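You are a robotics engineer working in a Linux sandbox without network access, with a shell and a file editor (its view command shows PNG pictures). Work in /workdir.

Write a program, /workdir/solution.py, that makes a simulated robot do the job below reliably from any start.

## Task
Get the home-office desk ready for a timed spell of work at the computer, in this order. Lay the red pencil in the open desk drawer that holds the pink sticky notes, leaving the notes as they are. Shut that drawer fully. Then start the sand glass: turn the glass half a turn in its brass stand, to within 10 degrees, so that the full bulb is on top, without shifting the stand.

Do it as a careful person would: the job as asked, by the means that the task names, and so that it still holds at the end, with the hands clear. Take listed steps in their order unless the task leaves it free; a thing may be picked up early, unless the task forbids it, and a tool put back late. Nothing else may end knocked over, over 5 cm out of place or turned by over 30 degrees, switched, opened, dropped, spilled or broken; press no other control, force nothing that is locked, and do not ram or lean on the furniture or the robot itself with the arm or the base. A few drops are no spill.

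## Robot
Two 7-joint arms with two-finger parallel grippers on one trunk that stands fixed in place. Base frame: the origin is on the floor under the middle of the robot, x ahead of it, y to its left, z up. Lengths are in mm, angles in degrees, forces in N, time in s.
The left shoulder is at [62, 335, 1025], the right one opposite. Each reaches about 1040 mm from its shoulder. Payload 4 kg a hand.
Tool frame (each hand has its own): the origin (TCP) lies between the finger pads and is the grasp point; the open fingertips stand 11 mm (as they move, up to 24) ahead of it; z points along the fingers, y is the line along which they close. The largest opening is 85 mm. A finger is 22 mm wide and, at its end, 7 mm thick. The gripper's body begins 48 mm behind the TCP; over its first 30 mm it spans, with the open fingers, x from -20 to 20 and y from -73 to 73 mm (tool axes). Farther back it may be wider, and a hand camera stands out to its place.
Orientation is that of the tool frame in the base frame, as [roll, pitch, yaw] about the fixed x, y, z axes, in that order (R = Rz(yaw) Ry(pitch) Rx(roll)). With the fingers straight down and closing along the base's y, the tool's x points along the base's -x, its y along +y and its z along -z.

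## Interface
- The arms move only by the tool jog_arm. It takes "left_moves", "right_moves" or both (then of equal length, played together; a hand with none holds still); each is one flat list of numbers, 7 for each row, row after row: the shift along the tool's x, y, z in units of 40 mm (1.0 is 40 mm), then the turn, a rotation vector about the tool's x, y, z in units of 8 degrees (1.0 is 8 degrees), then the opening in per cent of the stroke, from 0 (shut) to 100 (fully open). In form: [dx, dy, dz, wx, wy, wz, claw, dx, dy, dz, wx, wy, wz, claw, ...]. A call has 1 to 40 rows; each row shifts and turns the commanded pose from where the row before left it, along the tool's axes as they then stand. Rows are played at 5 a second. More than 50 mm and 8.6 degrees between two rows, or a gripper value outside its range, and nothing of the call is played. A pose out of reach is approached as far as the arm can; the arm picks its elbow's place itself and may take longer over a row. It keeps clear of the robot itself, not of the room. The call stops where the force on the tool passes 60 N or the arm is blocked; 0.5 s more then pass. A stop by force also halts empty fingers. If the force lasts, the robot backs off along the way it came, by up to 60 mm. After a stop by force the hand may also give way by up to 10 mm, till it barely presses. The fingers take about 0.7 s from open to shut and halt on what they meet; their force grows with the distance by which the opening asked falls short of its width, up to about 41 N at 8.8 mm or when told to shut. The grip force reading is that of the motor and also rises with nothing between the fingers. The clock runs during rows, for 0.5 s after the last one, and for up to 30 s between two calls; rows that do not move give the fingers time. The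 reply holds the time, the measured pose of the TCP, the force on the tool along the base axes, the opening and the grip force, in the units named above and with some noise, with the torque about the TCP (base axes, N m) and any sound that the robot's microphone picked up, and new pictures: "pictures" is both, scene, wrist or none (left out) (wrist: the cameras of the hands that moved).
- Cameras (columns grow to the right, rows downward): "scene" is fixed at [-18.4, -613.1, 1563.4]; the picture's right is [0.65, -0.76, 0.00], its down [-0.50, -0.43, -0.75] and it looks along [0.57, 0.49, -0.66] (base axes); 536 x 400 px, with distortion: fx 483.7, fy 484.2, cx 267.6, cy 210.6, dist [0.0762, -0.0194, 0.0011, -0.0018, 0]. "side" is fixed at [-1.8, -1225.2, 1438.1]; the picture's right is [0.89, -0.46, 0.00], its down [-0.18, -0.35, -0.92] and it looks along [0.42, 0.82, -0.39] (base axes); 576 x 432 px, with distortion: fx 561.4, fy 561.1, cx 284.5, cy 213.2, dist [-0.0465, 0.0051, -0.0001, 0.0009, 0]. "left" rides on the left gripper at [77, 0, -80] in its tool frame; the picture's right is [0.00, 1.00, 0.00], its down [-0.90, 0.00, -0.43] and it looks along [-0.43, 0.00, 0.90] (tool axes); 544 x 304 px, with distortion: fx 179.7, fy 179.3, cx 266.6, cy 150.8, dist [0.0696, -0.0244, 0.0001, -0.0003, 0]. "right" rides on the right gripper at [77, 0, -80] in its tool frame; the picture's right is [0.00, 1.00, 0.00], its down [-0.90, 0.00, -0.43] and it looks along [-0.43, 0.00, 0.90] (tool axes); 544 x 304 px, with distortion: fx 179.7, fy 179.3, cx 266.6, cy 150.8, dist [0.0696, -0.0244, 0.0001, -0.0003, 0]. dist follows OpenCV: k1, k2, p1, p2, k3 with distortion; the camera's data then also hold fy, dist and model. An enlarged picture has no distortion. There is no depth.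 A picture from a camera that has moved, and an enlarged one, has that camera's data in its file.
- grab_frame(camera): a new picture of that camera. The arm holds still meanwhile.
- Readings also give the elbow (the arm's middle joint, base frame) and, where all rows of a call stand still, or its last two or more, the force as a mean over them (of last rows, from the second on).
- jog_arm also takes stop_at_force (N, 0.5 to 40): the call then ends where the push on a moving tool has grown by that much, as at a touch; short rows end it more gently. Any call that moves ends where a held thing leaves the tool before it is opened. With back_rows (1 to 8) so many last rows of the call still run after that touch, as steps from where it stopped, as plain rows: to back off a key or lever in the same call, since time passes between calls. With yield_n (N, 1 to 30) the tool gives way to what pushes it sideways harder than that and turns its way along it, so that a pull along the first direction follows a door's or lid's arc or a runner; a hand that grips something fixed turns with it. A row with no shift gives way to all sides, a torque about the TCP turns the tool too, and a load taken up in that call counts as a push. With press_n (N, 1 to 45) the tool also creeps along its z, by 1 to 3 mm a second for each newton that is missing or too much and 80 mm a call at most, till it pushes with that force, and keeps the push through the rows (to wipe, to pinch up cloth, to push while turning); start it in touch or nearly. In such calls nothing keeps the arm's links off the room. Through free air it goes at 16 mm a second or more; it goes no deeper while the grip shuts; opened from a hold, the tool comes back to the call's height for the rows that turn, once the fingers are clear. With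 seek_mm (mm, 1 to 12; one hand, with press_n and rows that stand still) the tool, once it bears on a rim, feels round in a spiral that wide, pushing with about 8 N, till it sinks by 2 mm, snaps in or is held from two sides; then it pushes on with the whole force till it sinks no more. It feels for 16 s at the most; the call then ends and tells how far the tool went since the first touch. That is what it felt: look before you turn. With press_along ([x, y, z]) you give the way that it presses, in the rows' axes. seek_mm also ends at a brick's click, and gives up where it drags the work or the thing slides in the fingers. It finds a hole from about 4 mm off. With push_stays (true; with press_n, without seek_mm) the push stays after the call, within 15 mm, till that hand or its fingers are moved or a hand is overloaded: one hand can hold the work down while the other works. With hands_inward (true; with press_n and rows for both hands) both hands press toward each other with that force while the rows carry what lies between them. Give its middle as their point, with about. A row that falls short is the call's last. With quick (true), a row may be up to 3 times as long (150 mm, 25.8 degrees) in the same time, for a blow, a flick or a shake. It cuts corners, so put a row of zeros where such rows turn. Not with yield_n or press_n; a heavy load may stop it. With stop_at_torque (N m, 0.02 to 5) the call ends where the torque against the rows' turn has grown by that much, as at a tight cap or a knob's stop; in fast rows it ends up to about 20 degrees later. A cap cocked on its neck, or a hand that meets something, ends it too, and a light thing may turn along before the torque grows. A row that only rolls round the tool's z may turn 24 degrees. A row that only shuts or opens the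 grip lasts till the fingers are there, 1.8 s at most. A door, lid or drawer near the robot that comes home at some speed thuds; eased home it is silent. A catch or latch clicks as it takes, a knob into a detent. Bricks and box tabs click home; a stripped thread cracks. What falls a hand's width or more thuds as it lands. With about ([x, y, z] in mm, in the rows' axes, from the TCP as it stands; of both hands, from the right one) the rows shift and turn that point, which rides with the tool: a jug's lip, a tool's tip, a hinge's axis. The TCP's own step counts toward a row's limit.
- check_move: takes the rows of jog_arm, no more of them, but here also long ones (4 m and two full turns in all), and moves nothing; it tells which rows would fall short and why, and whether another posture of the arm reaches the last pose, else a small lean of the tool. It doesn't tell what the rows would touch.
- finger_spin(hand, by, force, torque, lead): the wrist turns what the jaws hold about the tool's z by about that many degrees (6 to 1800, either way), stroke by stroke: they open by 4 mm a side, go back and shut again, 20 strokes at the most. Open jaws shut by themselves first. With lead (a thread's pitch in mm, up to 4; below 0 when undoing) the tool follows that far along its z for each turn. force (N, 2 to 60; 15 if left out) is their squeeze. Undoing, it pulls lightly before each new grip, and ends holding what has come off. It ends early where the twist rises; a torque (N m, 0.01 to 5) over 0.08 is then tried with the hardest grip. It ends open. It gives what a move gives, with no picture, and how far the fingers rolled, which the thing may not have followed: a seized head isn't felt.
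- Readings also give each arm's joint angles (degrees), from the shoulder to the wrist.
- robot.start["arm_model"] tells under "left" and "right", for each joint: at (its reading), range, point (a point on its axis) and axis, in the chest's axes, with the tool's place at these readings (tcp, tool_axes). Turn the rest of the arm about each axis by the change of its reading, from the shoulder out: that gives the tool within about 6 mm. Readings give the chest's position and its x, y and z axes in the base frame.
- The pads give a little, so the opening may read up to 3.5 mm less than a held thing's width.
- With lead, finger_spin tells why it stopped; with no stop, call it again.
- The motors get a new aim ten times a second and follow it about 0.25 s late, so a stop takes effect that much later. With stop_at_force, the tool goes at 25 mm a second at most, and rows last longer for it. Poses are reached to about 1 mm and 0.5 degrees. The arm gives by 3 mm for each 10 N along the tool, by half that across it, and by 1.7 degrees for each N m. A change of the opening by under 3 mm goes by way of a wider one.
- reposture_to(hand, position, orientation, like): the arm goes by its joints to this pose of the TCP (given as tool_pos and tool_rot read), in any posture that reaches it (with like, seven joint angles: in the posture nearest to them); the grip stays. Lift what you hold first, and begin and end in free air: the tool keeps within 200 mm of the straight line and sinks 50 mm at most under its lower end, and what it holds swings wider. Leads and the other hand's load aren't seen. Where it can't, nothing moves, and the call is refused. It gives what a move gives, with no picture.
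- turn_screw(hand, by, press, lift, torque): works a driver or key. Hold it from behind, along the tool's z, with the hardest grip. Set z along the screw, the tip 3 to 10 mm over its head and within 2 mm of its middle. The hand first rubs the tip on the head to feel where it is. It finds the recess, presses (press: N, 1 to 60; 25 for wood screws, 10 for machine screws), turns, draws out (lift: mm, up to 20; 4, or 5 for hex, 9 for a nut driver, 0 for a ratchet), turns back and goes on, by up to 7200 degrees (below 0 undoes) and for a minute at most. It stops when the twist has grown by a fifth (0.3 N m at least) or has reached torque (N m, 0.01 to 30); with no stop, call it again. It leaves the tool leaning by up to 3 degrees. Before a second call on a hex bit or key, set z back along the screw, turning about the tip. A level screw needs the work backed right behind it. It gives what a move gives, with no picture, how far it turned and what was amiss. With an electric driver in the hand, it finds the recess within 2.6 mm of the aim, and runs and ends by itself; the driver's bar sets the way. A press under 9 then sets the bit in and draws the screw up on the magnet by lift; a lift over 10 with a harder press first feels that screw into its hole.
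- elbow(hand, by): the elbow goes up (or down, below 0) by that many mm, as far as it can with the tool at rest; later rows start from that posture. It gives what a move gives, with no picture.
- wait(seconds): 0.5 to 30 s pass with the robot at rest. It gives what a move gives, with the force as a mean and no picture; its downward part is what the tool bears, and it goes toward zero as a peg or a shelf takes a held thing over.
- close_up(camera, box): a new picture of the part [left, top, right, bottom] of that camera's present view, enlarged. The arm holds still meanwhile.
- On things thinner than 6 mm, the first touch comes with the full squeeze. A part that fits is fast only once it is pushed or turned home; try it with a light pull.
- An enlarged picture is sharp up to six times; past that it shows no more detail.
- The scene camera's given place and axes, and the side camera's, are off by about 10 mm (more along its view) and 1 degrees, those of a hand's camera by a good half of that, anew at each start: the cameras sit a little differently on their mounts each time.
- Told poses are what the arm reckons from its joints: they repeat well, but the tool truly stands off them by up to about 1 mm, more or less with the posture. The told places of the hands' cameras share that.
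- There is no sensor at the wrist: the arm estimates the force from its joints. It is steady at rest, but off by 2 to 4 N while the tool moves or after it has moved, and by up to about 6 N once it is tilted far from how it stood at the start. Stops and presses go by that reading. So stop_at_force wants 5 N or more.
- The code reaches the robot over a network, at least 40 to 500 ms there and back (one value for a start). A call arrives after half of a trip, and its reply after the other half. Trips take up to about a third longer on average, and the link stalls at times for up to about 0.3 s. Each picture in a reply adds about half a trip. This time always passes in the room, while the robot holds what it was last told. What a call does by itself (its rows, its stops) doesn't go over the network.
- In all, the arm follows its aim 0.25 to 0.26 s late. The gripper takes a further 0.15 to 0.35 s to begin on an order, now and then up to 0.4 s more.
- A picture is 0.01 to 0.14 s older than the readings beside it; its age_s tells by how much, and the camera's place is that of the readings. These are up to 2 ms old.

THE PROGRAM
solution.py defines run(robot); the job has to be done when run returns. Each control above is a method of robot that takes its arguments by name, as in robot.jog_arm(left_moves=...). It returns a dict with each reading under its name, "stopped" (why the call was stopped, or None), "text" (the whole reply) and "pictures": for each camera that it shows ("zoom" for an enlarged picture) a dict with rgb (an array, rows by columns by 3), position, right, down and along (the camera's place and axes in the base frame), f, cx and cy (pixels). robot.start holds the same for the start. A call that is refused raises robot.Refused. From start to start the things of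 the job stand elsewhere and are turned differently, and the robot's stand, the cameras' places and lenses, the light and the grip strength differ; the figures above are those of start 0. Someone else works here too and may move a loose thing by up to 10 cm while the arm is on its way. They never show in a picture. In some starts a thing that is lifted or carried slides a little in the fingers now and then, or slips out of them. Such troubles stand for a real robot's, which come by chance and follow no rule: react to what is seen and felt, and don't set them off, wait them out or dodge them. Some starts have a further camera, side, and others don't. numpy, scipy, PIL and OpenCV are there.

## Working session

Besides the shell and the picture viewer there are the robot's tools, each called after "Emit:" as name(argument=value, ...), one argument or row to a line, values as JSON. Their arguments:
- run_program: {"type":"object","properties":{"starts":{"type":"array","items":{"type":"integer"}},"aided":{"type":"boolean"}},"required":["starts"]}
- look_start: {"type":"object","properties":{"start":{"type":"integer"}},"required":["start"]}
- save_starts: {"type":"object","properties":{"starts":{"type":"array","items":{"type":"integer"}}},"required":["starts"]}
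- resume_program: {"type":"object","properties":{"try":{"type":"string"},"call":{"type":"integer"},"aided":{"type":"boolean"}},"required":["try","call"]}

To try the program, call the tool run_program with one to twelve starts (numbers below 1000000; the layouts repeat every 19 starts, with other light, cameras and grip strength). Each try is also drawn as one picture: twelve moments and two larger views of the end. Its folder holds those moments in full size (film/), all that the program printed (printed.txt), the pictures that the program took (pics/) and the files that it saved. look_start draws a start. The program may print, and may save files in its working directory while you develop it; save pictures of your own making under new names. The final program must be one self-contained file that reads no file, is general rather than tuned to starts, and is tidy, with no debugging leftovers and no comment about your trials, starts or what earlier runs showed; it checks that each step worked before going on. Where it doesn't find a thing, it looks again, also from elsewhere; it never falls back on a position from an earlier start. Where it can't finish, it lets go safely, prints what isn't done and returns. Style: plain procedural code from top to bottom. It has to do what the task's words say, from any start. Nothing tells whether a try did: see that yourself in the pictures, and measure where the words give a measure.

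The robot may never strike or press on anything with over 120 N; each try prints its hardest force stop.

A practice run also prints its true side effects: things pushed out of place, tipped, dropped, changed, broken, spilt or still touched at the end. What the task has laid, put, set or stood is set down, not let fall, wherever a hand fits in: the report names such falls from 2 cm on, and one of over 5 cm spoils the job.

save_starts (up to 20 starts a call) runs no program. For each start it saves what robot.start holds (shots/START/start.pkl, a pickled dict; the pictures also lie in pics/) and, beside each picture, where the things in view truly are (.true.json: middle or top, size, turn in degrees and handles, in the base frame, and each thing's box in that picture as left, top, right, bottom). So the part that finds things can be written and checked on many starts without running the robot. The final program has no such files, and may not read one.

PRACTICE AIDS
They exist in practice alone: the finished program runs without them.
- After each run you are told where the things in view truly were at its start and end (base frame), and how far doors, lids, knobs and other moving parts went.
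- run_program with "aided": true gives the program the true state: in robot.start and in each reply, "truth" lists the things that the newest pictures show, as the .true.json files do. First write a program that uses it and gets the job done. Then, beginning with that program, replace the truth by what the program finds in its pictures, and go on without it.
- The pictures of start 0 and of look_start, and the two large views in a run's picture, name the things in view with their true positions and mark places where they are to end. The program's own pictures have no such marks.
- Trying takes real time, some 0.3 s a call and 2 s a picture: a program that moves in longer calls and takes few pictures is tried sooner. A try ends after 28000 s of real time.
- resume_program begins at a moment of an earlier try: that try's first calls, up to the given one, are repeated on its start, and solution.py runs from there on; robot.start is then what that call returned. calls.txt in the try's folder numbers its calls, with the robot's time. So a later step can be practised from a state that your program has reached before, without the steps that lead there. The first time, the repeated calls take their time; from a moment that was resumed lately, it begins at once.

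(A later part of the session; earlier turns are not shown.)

```bash
cd /workdir; ls; wc -l src.py; sed -n 1,330p src.py
```

```text
fitdims.py
geo.py
lib0.py
mont.py
mounts.pkl
offline.py
pics
runs
shots
solution.py
src.py
start0
v
1195 src.py
"""Lay the red pencil in the open drawer, shut the drawer, turn the sand glass.

The work is planned in the desk frame, which is found anew from the pictures: its origin is on
the floor under the desk's front edge at the middle of the drawer, x runs into the desk, y to
the left and z up. Lengths are in mm, angles in degrees. A pose is a pair (TCP, tool axes).
One arm does the whole job while the other waits aside.
"""
from itertools import product

import cv2
import numpy as np
from scipy.ndimage import gaussian_filter, map_coordinates
from scipy.optimize import least_squares
from scipy.spatial.transform import Rotation

# The furniture and the things.
DESK_TOP = 750.0
DRAWER_FLOOR = 637.0
PAD_TOP = 647.0
PAD_SIDE = 76.0
PENCIL_LENGTH = 172.0
PENCIL_RED = 139.0      # length of its red part
PENCIL_RADIUS = 4.0
AXLE_HEIGHT = 895.0     # of the sand glass
BAR_REACH = 130.0       # from the axle to the cross bars at the ends of the glass's frame
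ROD_SIDE = 42.2         # from the glass to the long rod of its frame, along the axle
ROD_RADIUS = 2.8
BULB_REACH = 77.0       # from the axle to the widest part of a bulb
BULB_RADIUS = 30.5
TURN_GOAL = 176.0       # just short of the hinge's end stop, which would rock the stand

# The hand, in tool axes, and the arm.
STROKE = 85.0
PICK_GAP = 24.0
RELEASE_GAP = 18.0
RAKE_GAP = 50.0
TIP = 24.0
HALF_FINGER = 11.0
CAMERA_PLACE = np.array([77.0, 0.0, -80.0])
CAMERA_ALONG = np.array([-0.43, 0.0, 0.90])
WRIST_BACK = 309.5
WRIST_NEAR, WRIST_FAR = 270.0, 720.0    # usable distances of the wrist from the shoulder

UP = np.array([0.0, 0.0, 1.0])
state = {}


# ---------------------------------------------------------------- frames and poses

def about_z(angle):
    return Rotation.from_euler('z', angle, degrees=True).as_matrix()


def bearing(vector):
    return np.degrees(np.arctan2(vector[1], vector[0]))


def wrapped(angle):
    return (angle + 180) % 360 - 180


def frame_of(desk):
    """Origin and axes, in the base frame, of a desk given as (x, y, yaw, drawer opening)."""
    return np.array([desk[0], desk[1], 0.0]), about_z(desk[2])


def aim(heading, lean, tilt=0.0):
    """Tool axes with the fingers swung from straight down toward a heading by lean, and to its
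    left by tilt. The camera is on the upper side."""
    return Rotation.from_euler('ZXY', [heading, 180 + tilt, lean], degrees=True).as_matrix()


def shifted(pose, by):
    return pose[0] + by, pose[1]


def tool_pose():
    origin, axes = frame_of(state['desk'])
    readings, hand = state['readings'], state['hand']
    turn = Rotation.from_euler('xyz', readings[hand + '_tool_rot'], degrees=True).as_matrix()
    return axes.T @ (np.array(readings[hand + '_tool_pos']) - origin), axes.T @ turn


def finger_gap():
    return state['readings'][state['hand'] + '_finger_gap']


def shoulder_in_base(hand):
    start = state['robot'].start
    return np.array(start['chest position']) + start['arm_model'][hand]['point'][1]


def shoulder(hand=None):
    origin, axes = frame_of(state['desk'])
    return axes.T @ (shoulder_in_base(hand or state['hand']) - origin)


def tip_extent(axes, direction, gap):
    """How far the fingertips stand out from the TCP in a direction."""
    x, y, z = direction @ axes
    return HALF_FINGER * abs(x) + (gap / 2 + 7) * abs(y) + TIP * z


def standing_on(point, level, axes, gap):
    """The pose with the fingertips astride a point and their lowest corner on a level."""
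    position = point - axes @ [-4, 0, TIP - 2]
    position[2] = level + tip_extent(axes, -UP, gap)
    return position, axes


def path_through(poses, step=40.0, turn=8.0):
    """The poses in between, no farther apart than step and turn, the first one included."""
    path = [poses[0]]
    for (start, start_axes), (end, end_axes) in zip(poses, poses[1:]):
        swing = Rotation.from_matrix(start_axes.T @ end_axes).as_rotvec()
        count = int(np.ceil(max(np.linalg.norm(end - start) / step,
                                np.degrees(np.linalg.norm(swing)) / turn, 1)))
        for part in np.arange(1, count + 1) / count:
            path.append((start + part * (end - start),
                         start_axes @ Rotation.from_rotvec(part * swing).as_matrix()))
    return path


# ---------------------------------------------------------------- reach and clearance

def block(x0, x1, y0, y1, top, bottom=0.0):
    """An obstacle as middle, half sizes and the radius by which it is widened sideways."""
    return [(x0 + x1) / 2, (y0 + y1) / 2, (top + bottom) / 2,
            (x1 - x0) / 2, (y1 - y0) / 2, (top - bottom) / 2, 0.0]


def column(x, y, radius, top):
    return block(x, x, y, y, top)[:6] + [radius]


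def obstacles():
    front = -state['desk'][3]
    return {
        'desk': block(0, 490, -1400, 177, DESK_TOP, 716),
        'side desk': block(-900, 0, -1400, -398, DESK_TOP),
        'counter top': block(-135, 500, 198, 2500, 925, 893),
        'cabinet': block(-115, 500, 213, 2500, 893),
        'wall cupboards': block(150, 500, 200, 2500, 2200, 1350),
        'wall': block(495, 600, -1400, 2500, 2500),
        'monitor': block(352, 430, -545, -3, 1200, 830),
        'monitor foot': block(286, 470, -400, -143, 760),
        'keyboard': block(67, 208, -625, -181, 763),
        'drawer front': block(front, front + 19, -146, 146, 714, 600),
        'drawer box front': block(front + 19, front + 28, -136, 136, 703, 600),
        'drawer left': block(front + 19, 0, 122, 136, 703, 600),
        'drawer right': block(front + 19, 0, -136, -122, 703, 600),
        **state['things'],
    }


def hand_outline(gap):
    """Balls (x, y, z, radius) that outline the hand and wrist at an opening."""
    half, knuckle = gap / 2, 62 + 0.16 * gap
    side = [(11, half + 7, 24), (11, half, 24), (8, half + 13, 17), (11, half + 13, 4),
            (13, half + 14, -10), (19, half + 17, -18), (20, 42, -55), (14, knuckle, -80)]
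    side += [(14, y, z) for y, z in np.linspace((min(half + 27, 75), -20), (knuckle, -63), 7)]
    balls = [(sx * x, sy * y, z, 0) for x, y, z in side for sx in (-1, 1) for sy in (-1, 1)]
    corners = [*product((66, 88, 99), (-14, 14), (-83, -117)),         # camera
               *product((40, 78), (-48, 0, 48), (-137, -170)),         # sensor housing
               *product((-31, -55), (-20, 20), (-84, -104, -125))]     # block opposite
    balls += [(*corner, 0) for corner in corners]
    balls += [(0, 0, z, 39) for z in (-118, -135, -155, -175)]
    balls += [(0, 0, z, 48) for z in (-200, -225, -250)]
    balls += [(0, 0, z, 60) for z in (-280, -310)]
    return np.array(balls, float)


def pencil_outline(middle, direction):
    along = np.linspace(-1, 1, 13)[:, None] * (PENCIL_LENGTH / 2 - PENCIL_RADIUS)
    return np.c_[middle + along * direction, np.full(13, PENCIL_RADIUS)]


def distance_to_obstacles(points, radii, skip=()):
    solids = np.array([solid for name, solid in obstacles().items() if not name.startswith(skip)])
    out = np.abs(points[..., None, :] - solids[:, :3]) - solids[:, 3:6]
    across = np.linalg.norm(np.maximum(out[..., :2], 0), axis=-1) - solids[:, 6]
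    distance = np.hypot(np.maximum(across, 0), np.maximum(out[..., 2], 0))
    return (distance.min(axis=-1) - radii).min()


def clearance(poses, gap, skip=(), load=None):
    """The least distance to the obstacles that the hand and its load keep along these poses."""
    balls = hand_outline(gap)
    if load is not None:
        balls = np.vstack([balls, pencil_outline(*load)])
    path = path_through(poses, 12, 6)
    points = np.array([position + balls[:, :3] @ axes.T for position, axes in path])
    return distance_to_obstacles(points, balls[:, 3], skip)


def wrist_offset(pose):
    return pose[0] - WRIST_BACK * pose[1][:, 2] - shoulder()


def stretch(poses):
    return max(np.linalg.norm(wrist_offset(pose)) for pose in poses)


def in_reach(poses):
    return all(WRIST_NEAR < np.linalg.norm(wrist_offset(pose)) < WRIST_FAR for pose in poses)


def merit(poses, room, wanted):
    """Rates a way of working by its clearance, up to the wanted one, and the arm's ease."""
    return min(room, wanted) - 0.08 * max(stretch(poses) - 680, 0)


# ---------------------------------------------------------------- moving

def call(control, **arguments):
    reply = getattr(state['robot'], control)(**arguments)
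    state['readings'] = {**state['readings'], **reply}
    if 'truth' in reply and control in ('close_up', 'grab_frame'): state['truth'] = {t['name']: t for t in reply['truth']}  # DBG
    if reply.get('stopped'): print('   stopped', control, reply['stopped'], state['readings'].get(state['hand'] + '_contact_force'))  # DBG
    return reply


def rows_along(path, gap):
    rows = []
    for (start, axes), (end, end_axes) in zip(path, path[1:]):
        swing = Rotation.from_matrix(axes.T @ end_axes).as_rotvec(degrees=True)
        rows += [*(axes.T @ (end - start) / 40), *(swing / 8), 100 * gap / STROKE]
    return [float(number) for number in rows]


def move(poses, gap, step=40.0, **options):
    """Moves the tool through the poses; returns why it was stopped, if it was."""
    path = path_through([tool_pose(), *poses], step)
    for first in range(0, len(path) - 1, 40):
        rows = rows_along(path[first:first + 41], gap)
        stopped = call('jog_arm', **{state['hand'] + '_moves': rows}, **options)['stopped']
        if stopped:
            return stopped
    if not is_at(poses[-1], 2.0): print('   short by', (tool_pose()[0] - poses[-1][0]).round(1), state['readings'][state['hand'] + '_joint angles'])  # DBG
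    if state['readings'][state['hand'] + '_elbow'][2] < 1100: print('   elbow', state['readings'][state['hand'] + '_elbow'])  # DBG
    return None


def is_at(pose, within):
    position, axes = tool_pose()
    swing = np.degrees(Rotation.from_matrix(axes.T @ pose[1]).magnitude())
    return np.linalg.norm(position - pose[0]) < within and swing < within


def arm_can_follow(poses, gap):
    rows = rows_along(path_through([tool_pose(), *poses], 400, 60), gap)
    return 'fall short' not in call('check_move', **{state['hand'] + '_moves': rows})['text']


def set_fingers(gap):
    move([tool_pose()] * 3, gap)


def raise_elbow():
    try:
        call('elbow', hand=state['hand'], by=300)
    except state['robot'].Refused as refusal:  # DBG
        print('   elbow refused', refusal)  # DBG
    except state['robot'].Refused:
        pass


def travel(goal, gap, load=None, step=40.0):
    """Takes the tool through free air to a pose, over or round whatever is in the way."""
    for _ in range(3):
        here = tool_pose()
        width = max(gap, finger_gap())
        needed = min(20, *(clearance([end], width, load=load) - 2 for end in (here, goal)))
        ways = [[goal]]
        for height, back in product((30, 80, 160, 260), (0, 60, 150)):
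            level = min(here[0][2], goal[0][2]) + height
            ways.append([shifted(end, [-back, -back / 3, max(level - end[0][2], 0)])
                         for end in (here, goal)] + [goal])
        way = next((way for way in ways if clearance([here, *way], width, load=load) > needed),
                   None)
        if way is None:
            raise RuntimeError('there is no clear way for the hand')
        stopped = move(way, gap, step)
        if is_at(goal, 3) or (stopped and load is not None):
            return
        raise_elbow()
    raise RuntimeError('the hand does not get where it should')


def touch_down(pose, gap):
    """Lowers the hand gently toward a pose until it touches; returns how far above it that is."""
    move([shifted(pose, -5 * UP)], gap, step=2, stop_at_force=6)
    return tool_pose()[0][2] - pose[0][2]


def take_posture(hand, direction):
    """Brings an arm, elbow up and camera outward, to a raised place in a base frame direction."""
    first_axis = state['robot'].start['arm_model'][hand]['axis'][0][2]
    for distance, height in ((340, 1110), (400, 1150), (300, 1180)):
        position = shoulder_in_base(hand) + about_z(direction) @ [distance, 0, 0]
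        position[2] = height
        turn = Rotation.from_matrix(aim(direction, 10)).as_euler('xyz', degrees=True)
        try:
            reply = call('reposture_to', hand=hand, position=position.tolist(),
                         orientation=turn.tolist(),
                         like=[float(direction * first_axis), 5, 0, 90, 0, 75, 0])
        except state['robot'].Refused:
            print('   reposture refused', hand, direction)  # DBG
            continue
        if not reply['stopped']:
            return
    raise RuntimeError('the %s arm cannot take its working posture' % hand)


def work_with(hand, base_point):
    """Sets the other arm aside and turns this one toward a point."""
    other = 'left' if hand == 'right' else 'right'
    take_posture(other, 45 if other == 'left' else -45)
    take_posture(hand, bearing(base_point - shoulder_in_base(hand)))
    state['hand'] = hand


# ---------------------------------------------------------------- cameras

def prepared(picture, camera):
    """A picture with its colours scaled so that the white furniture comes out as 1."""
    rgb = gaussian_filter(picture['rgb'].astype(np.float32), (0.7, 0.7, 0))
    grey = rgb.mean(axis=2)
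    rgb /= np.median(rgb[grey >= np.percentile(grey, 85)], axis=0) + 1
    return {**picture, 'camera': camera, 'colour': rgb, 'grey': rgb.mean(axis=2),
```

```bash
cd /workdir; sed -n 330,700p src.py
```

```text
    return {**picture, 'camera': camera, 'colour': rgb, 'grey': rgb.mean(axis=2),
            'fy': picture.get('fy', picture['f']),
            'dist': np.array(picture.get('dist', np.zeros(5)), float)}


def camera_pose(picture, desk=None, mount=None):
    """The camera's place and axes in the desk frame, with the error of its mount taken out."""
    origin, desk_axes = frame_of(state['desk'] if desk is None else desk)
    if mount is None:
        mount = state['mounts'].get(picture['camera'], np.zeros(6))
    axes = desk_axes.T @ np.column_stack([picture['right'], picture['down'], picture['along']])
    position = desk_axes.T @ (picture['position'] - origin) + axes @ mount[:3]
    return position, axes @ Rotation.from_rotvec(mount[3:], degrees=True).as_matrix()


def project(picture, points, camera=None):
    """The pixels of points, and whether each is in the picture and not behind an open finger."""
    position, axes = camera or camera_pose(picture)
    local = (points - position) @ axes
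    x, y = np.moveaxis(local[..., :2] / np.maximum(local[..., 2:], 1), -1, 0)
    k1, k2, p1, p2 = picture['dist'][:4]
    square = np.minimum(x * x + y * y, 3)
    scale = 1 + k1 * square + k2 * square * square
    u = picture['cx'] + picture['f'] * (x * scale + 2 * p1 * x * y + p2 * (square + 2 * x * x))
    v = picture['cy'] + picture['fy'] * (y * scale + p1 * (square + 2 * y * y) + 2 * p2 * x * y)
    height, width = picture['grey'].shape
    seen = (square < 2.2) & (u > 5) & (u < width - 6) & (v > 5) & (v < height - 6)
    if picture['camera'] in ('left', 'right'):
        seen &= (y < 0.1) | ((y < 0.68) & (np.abs(x) < 0.27))
    return np.stack([u, v], axis=-1), seen


def rays(picture, pixels):
    """The camera's place and the directions in which it sees these pixels."""
    lens = np.array([[picture['f'], 0, picture['cx']], [0, picture['fy'], picture['cy']],
                     [0, 0, 1]])
    flat = cv2.undistortPoints(np.asarray(pixels, float).reshape(-1, 1, 2), lens, picture['dist'])
    position, axes = camera_pose(picture)
    return position, np.c_[flat[:, 0], np.ones(len(flat))] @ axes.T


def on_level(picture, pixels, level):
    position, directions = rays(picture, pixels)
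    return position + directions * (level - position[2]) / np.minimum(directions[:, 2:], -1e-3)


def sample(image, pixels):
    return map_coordinates(image, [pixels[..., 1], pixels[..., 0]], order=1, mode='nearest')


def blobs(mask, least):
    """The pixels of each connected patch of a mask."""
    _, labels, stats, _ = cv2.connectedComponentsWithStats(mask.astype(np.uint8))
    return [np.argwhere(labels == label)[:, ::-1]
            for label in np.flatnonzero(stats[:, cv2.CC_STAT_AREA] >= least) if label]


def snapshot(around=None):
    """A picture from the hand's camera; enlarged round the given points, if there are any."""
    hand = state['hand']
    picture = prepared(call('grab_frame', camera=hand)['pictures'][hand], hand)
    if around is None:
        return picture
    pixels = project(picture, around)[0]
    limit = np.array(picture['grey'].shape[::-1])
    low = np.clip(pixels.min(axis=0) - 18, 0, limit - 60)
    high = np.clip(pixels.max(axis=0) + 18, low + 60, limit)
    reply = call('close_up', camera=hand, box=[int(edge) for edge in (*low, *high)])
    return prepared(reply['pictures']['zoom'], hand)


def go_to_view(target, distance, heading, lean):
    """Aims the hand's camera at a target, from as near that stand as reach and room allow."""
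    axes = aim(heading, lean)
    position = np.array(target, float) - axes @ (CAMERA_PLACE + distance * CAMERA_ALONG)
    for _ in range(80):
        offset = wrist_offset((position, axes))
        length = np.linalg.norm(offset)
        if length > WRIST_FAR - 25:
            position -= 8 * offset / length
        elif length < WRIST_NEAR + 30:
            position += 8 * offset / length
        elif clearance([(position, axes)], STROKE) < 30:
            position += [-3, 0, 8]
        else:
            break
    travel((position, axes), STROKE)


def best_along(image, pixels, normals, reach, taps):
    """Searches across a line for the best match of a profile given as (offset, weight) taps.
    Returns the matched pixels and their strength, which is 0 where there is no peak."""
    steps = np.arange(-reach, reach + 0.1, 0.2)
    response = sum(weight * sample(image, pixels[:, None] + normals[:, None]
                                   * (steps + np.reshape(offset, (-1, 1)))[..., None])
                   for offset, weight in taps)
    best = response.argmax(axis=1)
    inner = (best > 0) & (best < len(steps) - 1)
    return pixels + normals * steps[best, None], response.max(axis=1) * inner


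def image_normals(picture, points, tangents, camera):
    along = project(picture, points + tangents, camera)[0] - project(picture, points, camera)[0]
    return along[:, ::-1] * [-1, 1] / (np.linalg.norm(along, axis=1, keepdims=True) + 1e-9)


def sampled_lines(lines):
    """Points and unit tangents along lines given as (start, end, number of points)."""
    points = np.vstack([np.linspace(start, end, count) for start, end, count in lines])
    tangents = np.vstack([[np.subtract(end, start)] * count for start, end, count in lines])
    return points, tangents / np.linalg.norm(tangents, axis=1, keepdims=True)


# ---------------------------------------------------------------- finding the desk

def pink_pads(picture):
    """The outlines, in the desk frame, of the patches that may be pads of pink notes."""
    red, green, blue = np.moveaxis(picture['colour'], 2, 0)
    mask = (red > 1.22 * green) & (blue > 1.03 * green) & (green > 0.35)
    mask = cv2.morphologyEx(mask.astype(np.uint8), cv2.MORPH_OPEN, np.ones((3, 3), np.uint8))
    pads = [on_level(picture, pixels, PAD_TOP) for pixels in blobs(mask, 30)]
    return [pad for pad in pads if 45 < np.ptp(pad[:, :2], axis=0).max() < 2.6 * PAD_SIDE]


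def desk_edges(opening):
    """Points on the furniture's white edges, their tangents, and the way out of the white."""
    edges = [((-opening, -135, 713.7), (-opening, 135, 713.7), 24, (-1, 0, 0)),
             ((35 - opening, 136, 702.5), (-12, 136, 702.5), 14, (0, 1, 0)),
             ((35 - opening, -136, 702.5), (-12, -136, 702.5), 14, (0, -1, 0)),
             ((0, 172, DESK_TOP), (0, 150, DESK_TOP), 4, (-1, 0, 0)),
             ((0, -165, DESK_TOP), (0, -350, DESK_TOP), 18, (-1, 0, 0)),
             ((12, 177, DESK_TOP), (280, 177, DESK_TOP), 22, (0, 1, 0)),
             ((-90, 198.6, 893.7), (260, 198.6, 893.7), 22, (0, 0.7, -0.7))]
    points, tangents = sampled_lines([edge[:3] for edge in edges])
    return points, tangents, np.vstack([[edge[3]] * edge[2] for edge in edges])


def stands_out(camera_place, points, outward):
    """Whether an edge is seen against the darker room rather than against its own side."""
    return ((camera_place - points) * outward).sum(axis=-1) < -10


def edge_score(pictures, origins, yaw, opening):
    """How well the furniture's edges match the pictures, for several desk origins at once."""
    points, _, outward = desk_edges(opening)
    score = np.zeros(len(origins))
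    for picture in pictures:
        position, axes = camera_pose(picture, (0, 0, yaw))
        placed = points + (origins @ about_z(yaw))[:, None]
        inner, inner_seen = project(picture, placed - 7 * outward, (position, axes))
        outer, outer_seen = project(picture, placed + 10 * outward, (position, axes))
        contrast = sample(picture['grey'], inner) - sample(picture['grey'], outer)
        seen = inner_seen & outer_seen & stands_out(position, placed, outward)
        score += (np.clip(contrast / 0.3, -0.5, 1) * seen).sum(axis=1)
    return score


def guess_desk(pictures):
    """Searches round the pink notes for the open drawer; returns (score, desk)."""
    origin, axes = frame_of(state['desk'])
    spots = np.array([origin + axes @ pad.mean(axis=0)
                      for picture in pictures for pad in pink_pads(picture)])
    if len(spots) == 0:
        return 0, None
    neighbours = np.linalg.norm(spots[:, None] - spots, axis=2) < 130
    notes = spots[neighbours[neighbours.sum(axis=1).argmax()]].mean(axis=0) * [1, 1, 0]
    opening = state['desk'][3]
    grid = np.array(list(product(range(-60, 161, 10), range(-100, 101, 10), [0])))
    best = 0, None
    for yaw in bearing(notes) + np.arange(-90, 90, 3):
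        origins = notes + grid @ about_z(yaw).T
        scores = edge_score(pictures, origins, yaw, opening)
        if scores.max() > best[0]:
            best = scores.max(), np.array([*origins[scores.argmax(), :2], yaw, opening])
    return best


def fit_desk(pictures):
    """Fits the desk, the drawer's opening and the hand camera's mount to the white edges.
    Returns the share of the edge points in view that agree with the fit."""
    origin, axes = frame_of(state['desk'])
    yaw, front = state['desk'][2], origin - state['desk'][3] * axes[:, 0]
    opening = max(range(100, 325, 3), key=lambda opening: edge_score(
        pictures, (front + opening * axes[:, 0])[None], yaw, opening)[0])
    first = np.r_[(front + opening * axes[:, 0])[:2], yaw, opening, np.zeros(6)]
    spread = np.array([30, 30, 5, 30, 4, 4, 9, 0.6, 0.6, 0.6])

    def misfit(values, matches):
        points = desk_edges(values[3])[0]
        parts = [((project(picture, points[used], camera_pose(picture, values[:4], values[4:]))[0]
                   - pixels) * normals).sum(axis=1) for picture, used, pixels, normals in matches]
        return np.r_[np.concatenate(parts) / 0.5, (values - first) / spread]

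    values = first
    for reach in (12, 7, 4, 2.4):
        points, tangents, outward = desk_edges(values[3])
        matches, in_view = [], 0
        for picture in pictures:
            camera = camera_pose(picture, values[:4], values[4:])
            pixels, seen = project(picture, points, camera)
            normals = image_normals(picture, points, tangents, camera)
            outside = project(picture, points + outward, camera)[0] - pixels
            normals *= np.sign((outside * normals).sum(axis=1, keepdims=True))
            pixels, strength = best_along(picture['grey'], pixels, normals, reach,
                                          [(-0.7, 1), (0.7, -1)])
            seen &= stands_out(camera[0], points, outward)
            used = seen & (strength > 0.04)
            in_view += seen.sum()
            matches.append((picture, used, pixels[used], normals[used]))
        fit = least_squares(misfit, values, args=(matches,), loss='soft_l1', max_nfev=30)
        values = fit.x
    state['desk'], state['mounts'][state['hand']] = values[:4], values[4:]
    return (np.abs(fit.fun[:-len(values)]) < 2).sum() / max(in_view, 120)


def find_desk():
    """Finds the desk roughly, looking round if need be, and picks the arm to work with."""
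    pictures = [prepared(picture, name)
                for name, picture in state['robot'].start['pictures'].items()]
    score, desk = guess_desk(pictures)
    for hand, direction in (('right', 25), ('left', -25), ('right', -15), ('left', 15)):
        if score > 45:
            break
        place = shoulder_in_base(hand) + about_z(direction) @ [430, 0, 60]
        work_with(hand, place)
        move([(place, aim(direction, 25))], STROKE)
        pictures += [snapshot(), prepared(call('grab_frame', camera='scene')['pictures']['scene'],
                                          'scene')]
        score, desk = guess_desk(pictures)
    if score <= 45:
        raise RuntimeError('the open drawer with the pink notes was not found')
    state['desk'] = desk
    print('rough desk', desk.round(1), 'score', round(score))  # DBG
    hand = min(('left', 'right'), key=lambda hand: np.linalg.norm(shoulder(hand) - [350, 60, 900]))
    work_with(hand, frame_of(desk)[0])


def survey_desk():
    """Measures the desk and the notes from several sides; returns the pictures."""
    pictures = []
    for extra in (0, 40):
        middle = bearing(-shoulder()) / 2
        for target, distance, heading, lean in (((-100, 0, 720), 300, middle + 45, 25),
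                                                ((-100, 0, 720), 300, middle - 45, 25),
                                                ((-40, -20, 700), 300, middle, 48),
                                                ((70, -80, 750), 300, 0, 28),
                                                ((330, 30, 860), 400, 0, 70)):
            go_to_view(target, distance + extra, heading + extra / 4, lean)
            pictures.append(snapshot())
        agreement = fit_desk(pictures)
        print('desk', state['desk'].round(1), 'mount', state['mounts'][state['hand']].round(2), 'agree', round(agreement, 2))  # DBG
        pads = [pad for picture in pictures for pad in pink_pads(picture)
                if abs(pad[:, 1].mean()) < 122 and -state['desk'][3] < pad[:, 0].mean() < 110]
        if agreement > 0.6 and pads:
            for number, pad in enumerate(pads):
                low, high = np.percentile(pad, [0.5, 99.5], axis=0)
                state['things']['notes %d' % number] = block(
                    low[0], max(high[0], low[0] + PAD_SIDE), low[1], high[1], PAD_TOP)
            return pictures
    raise RuntimeError('the desk and its drawer could not be measured')


# ---------------------------------------------------------------- finding the sand glass

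def brass(picture):
    _, green, blue = np.moveaxis(picture['colour'], 2, 0)
    return (green - blue) / (green + blue + 0.17)


def glass_rods(glass):
    """Points and tangents of the brass rods of a sand glass given as (x, y, yaw, turn)."""
    turning = sampled_lines([((0, ROD_SIDE, 14), (0, ROD_SIDE, 116), 16),
                             ((0, ROD_SIDE, -14), (0, ROD_SIDE, -116), 16),
                             ((0, 9, BAR_REACH), (0, 34, BAR_REACH), 8),
                             ((0, 9, -BAR_REACH), (0, 34, -BAR_REACH), 8)])
    fixed = sampled_lines([((0, 64, 0), (0, 76, 0), 4)])
    turn = Rotation.from_euler('y', -glass[3], degrees=True).as_matrix()
    points, tangents = (np.vstack([moved @ turn.T, still]) @ about_z(glass[2]).T
                        for moved, still in zip(turning, fixed))
    return points + [glass[0], glass[1], AXLE_HEIGHT], tangents


def guess_glass(pictures, xs, ys, yaw, turns):
    """The place and turn, of those offered, at which the frame's rods best match the brass."""
    places = np.array(list(product(xs, ys, [0])), float)
    scores = np.zeros((len(turns), len(places)))
    for picture in pictures:
        thin = cv2.morphologyEx(brass(picture), cv2.MORPH_TOPHAT, np.ones((15, 15), np.uint8))
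        thin = gaussian_filter(np.minimum(thin, 0.2), 1.2)
        for row, turn in enumerate(turns):
            pixels, seen = project(picture, glass_rods((0, 0, yaw, turn))[0] + places[:, None])
            scores[row] += (sample(thin, pixels) * seen).sum(axis=1)
    row, place = np.unravel_index(scores.argmax(), scores.shape)
    return np.array([*places[place, :2], yaw, turns[row]])


def fit_glass(pictures, first):
    """Refines a sand glass on its rods; returns it with the share of rod points that agree."""
    def misfit(glass, matches):
        points = glass_rods(glass)[0]
        parts = [((project(picture, points[used])[0] - pixels) * normals).sum(axis=1)
                 for picture, used, pixels, normals in matches]
        return np.r_[np.concatenate(parts) / 0.6, (glass - first) / [20, 20, 5, 10]]

    glass, images = first, [brass(picture) for picture in pictures]
    for reach in (7, 4, 2.4):
        points, tangents = glass_rods(glass)
        matches, in_view = [], 0
        for picture, image in zip(pictures, images):
            camera = camera_pose(picture)
            pixels, seen = project(picture, points, camera)
            normals = image_normals(picture, points, tangents, camera)
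            radius = ROD_RADIUS * picture['f'] / ((points - camera[0]) @ camera[1][:, 2])
            taps = [(radius * part, 0.2) for part in (-0.75, -0.4, 0, 0.4, 0.75)]
            taps += [(side * (radius * 1.3 + 0.8), -0.5) for side in (-1, 1)]
            pixels, strength = best_along(image, pixels, normals, reach, taps)
            used = seen & (strength > 0.035)
            in_view += seen.sum()
            matches.append((picture, used, pixels[used], normals[used]))
        fit = least_squares(misfit, glass, args=(matches,), loss='soft_l1', max_nfev=30)
        glass = fit.x
    return glass, (np.abs(fit.fun[:-len(glass)]) < 2).sum() / max(in_view, 30)


def note_glass(glass, pictures):
    """Keeps the sand glass, and the plant that is seen beside it, as obstacles."""
    state['glass'] = glass
    things = state['things']
    things.pop('unseen corner', None)
    things['glass'] = block(glass[0] - 32, glass[0] + 32, glass[1] - 32, glass[1] + 104, 1030)
    things['glass foot'] = column(glass[0], glass[1] + 12, 52, 765)
    spots = []
    for picture in pictures:
        red, green, blue = np.moveaxis(gaussian_filter(picture['colour'], (1.5, 1.5, 0)), 2, 0)
        leaves = (green > 1.1 * red + 0.008) & (green > 1.04 * blue + 0.004)
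        for pixels in blobs(leaves, 60):
            patch = on_level(picture, pixels, 838)
            middle = patch.mean(axis=0)
            if (np.linalg.norm(middle[:2] - glass[:2]) < 220 and middle[1] < 177
                    and 45 < np.ptp(patch[:, 1]) < 110 and project(picture, middle)[1]):
                spots.append(middle)
    if spots:
        x, y, _ = np.median(spots, axis=0)
        things['plant'] = column(x, y, 42, 870)
    print('plant rel', [(s[:2] - glass[:2]).round().tolist() for s in spots])  # DBG


def spot_glass(pictures):
    """Searches the back of the desk for the sand glass, from other stands too if need be."""
    for heading in (None, 25, -25, 0):
        if heading is not None:
            go_to_view((330, 30, 880), 380, heading, 75)
            pictures = pictures + [snapshot()]
        turn = state['glass'][3] if 'glass' in state else 0
        glass = guess_glass(pictures, range(150, 470, 3), range(-200, 170, 3), 0, [turn])
        glass, agreement = fit_glass(pictures, glass)
        print('spot glass', glass.round(1), round(agreement, 2))  # DBG
        if agreement > 0.4:
            note_glass(glass, pictures)
            return
    raise RuntimeError('the sand glass was not found')


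def measure_glass():
    """Looks closely at the sand glass from three sides; returns (x, y, yaw, turn)."""
    for attempt in range(3):
        x, y, yaw, turn = state['glass']
        pictures = []
        for heading, lean in ((30, 82), (-22, 68), (0, 55)):
            go_to_view((x, y + 20, 915), 285 + 20 * attempt, yaw + heading, lean)
            pictures.append(snapshot(glass_rods(state['glass'])[0]))
```

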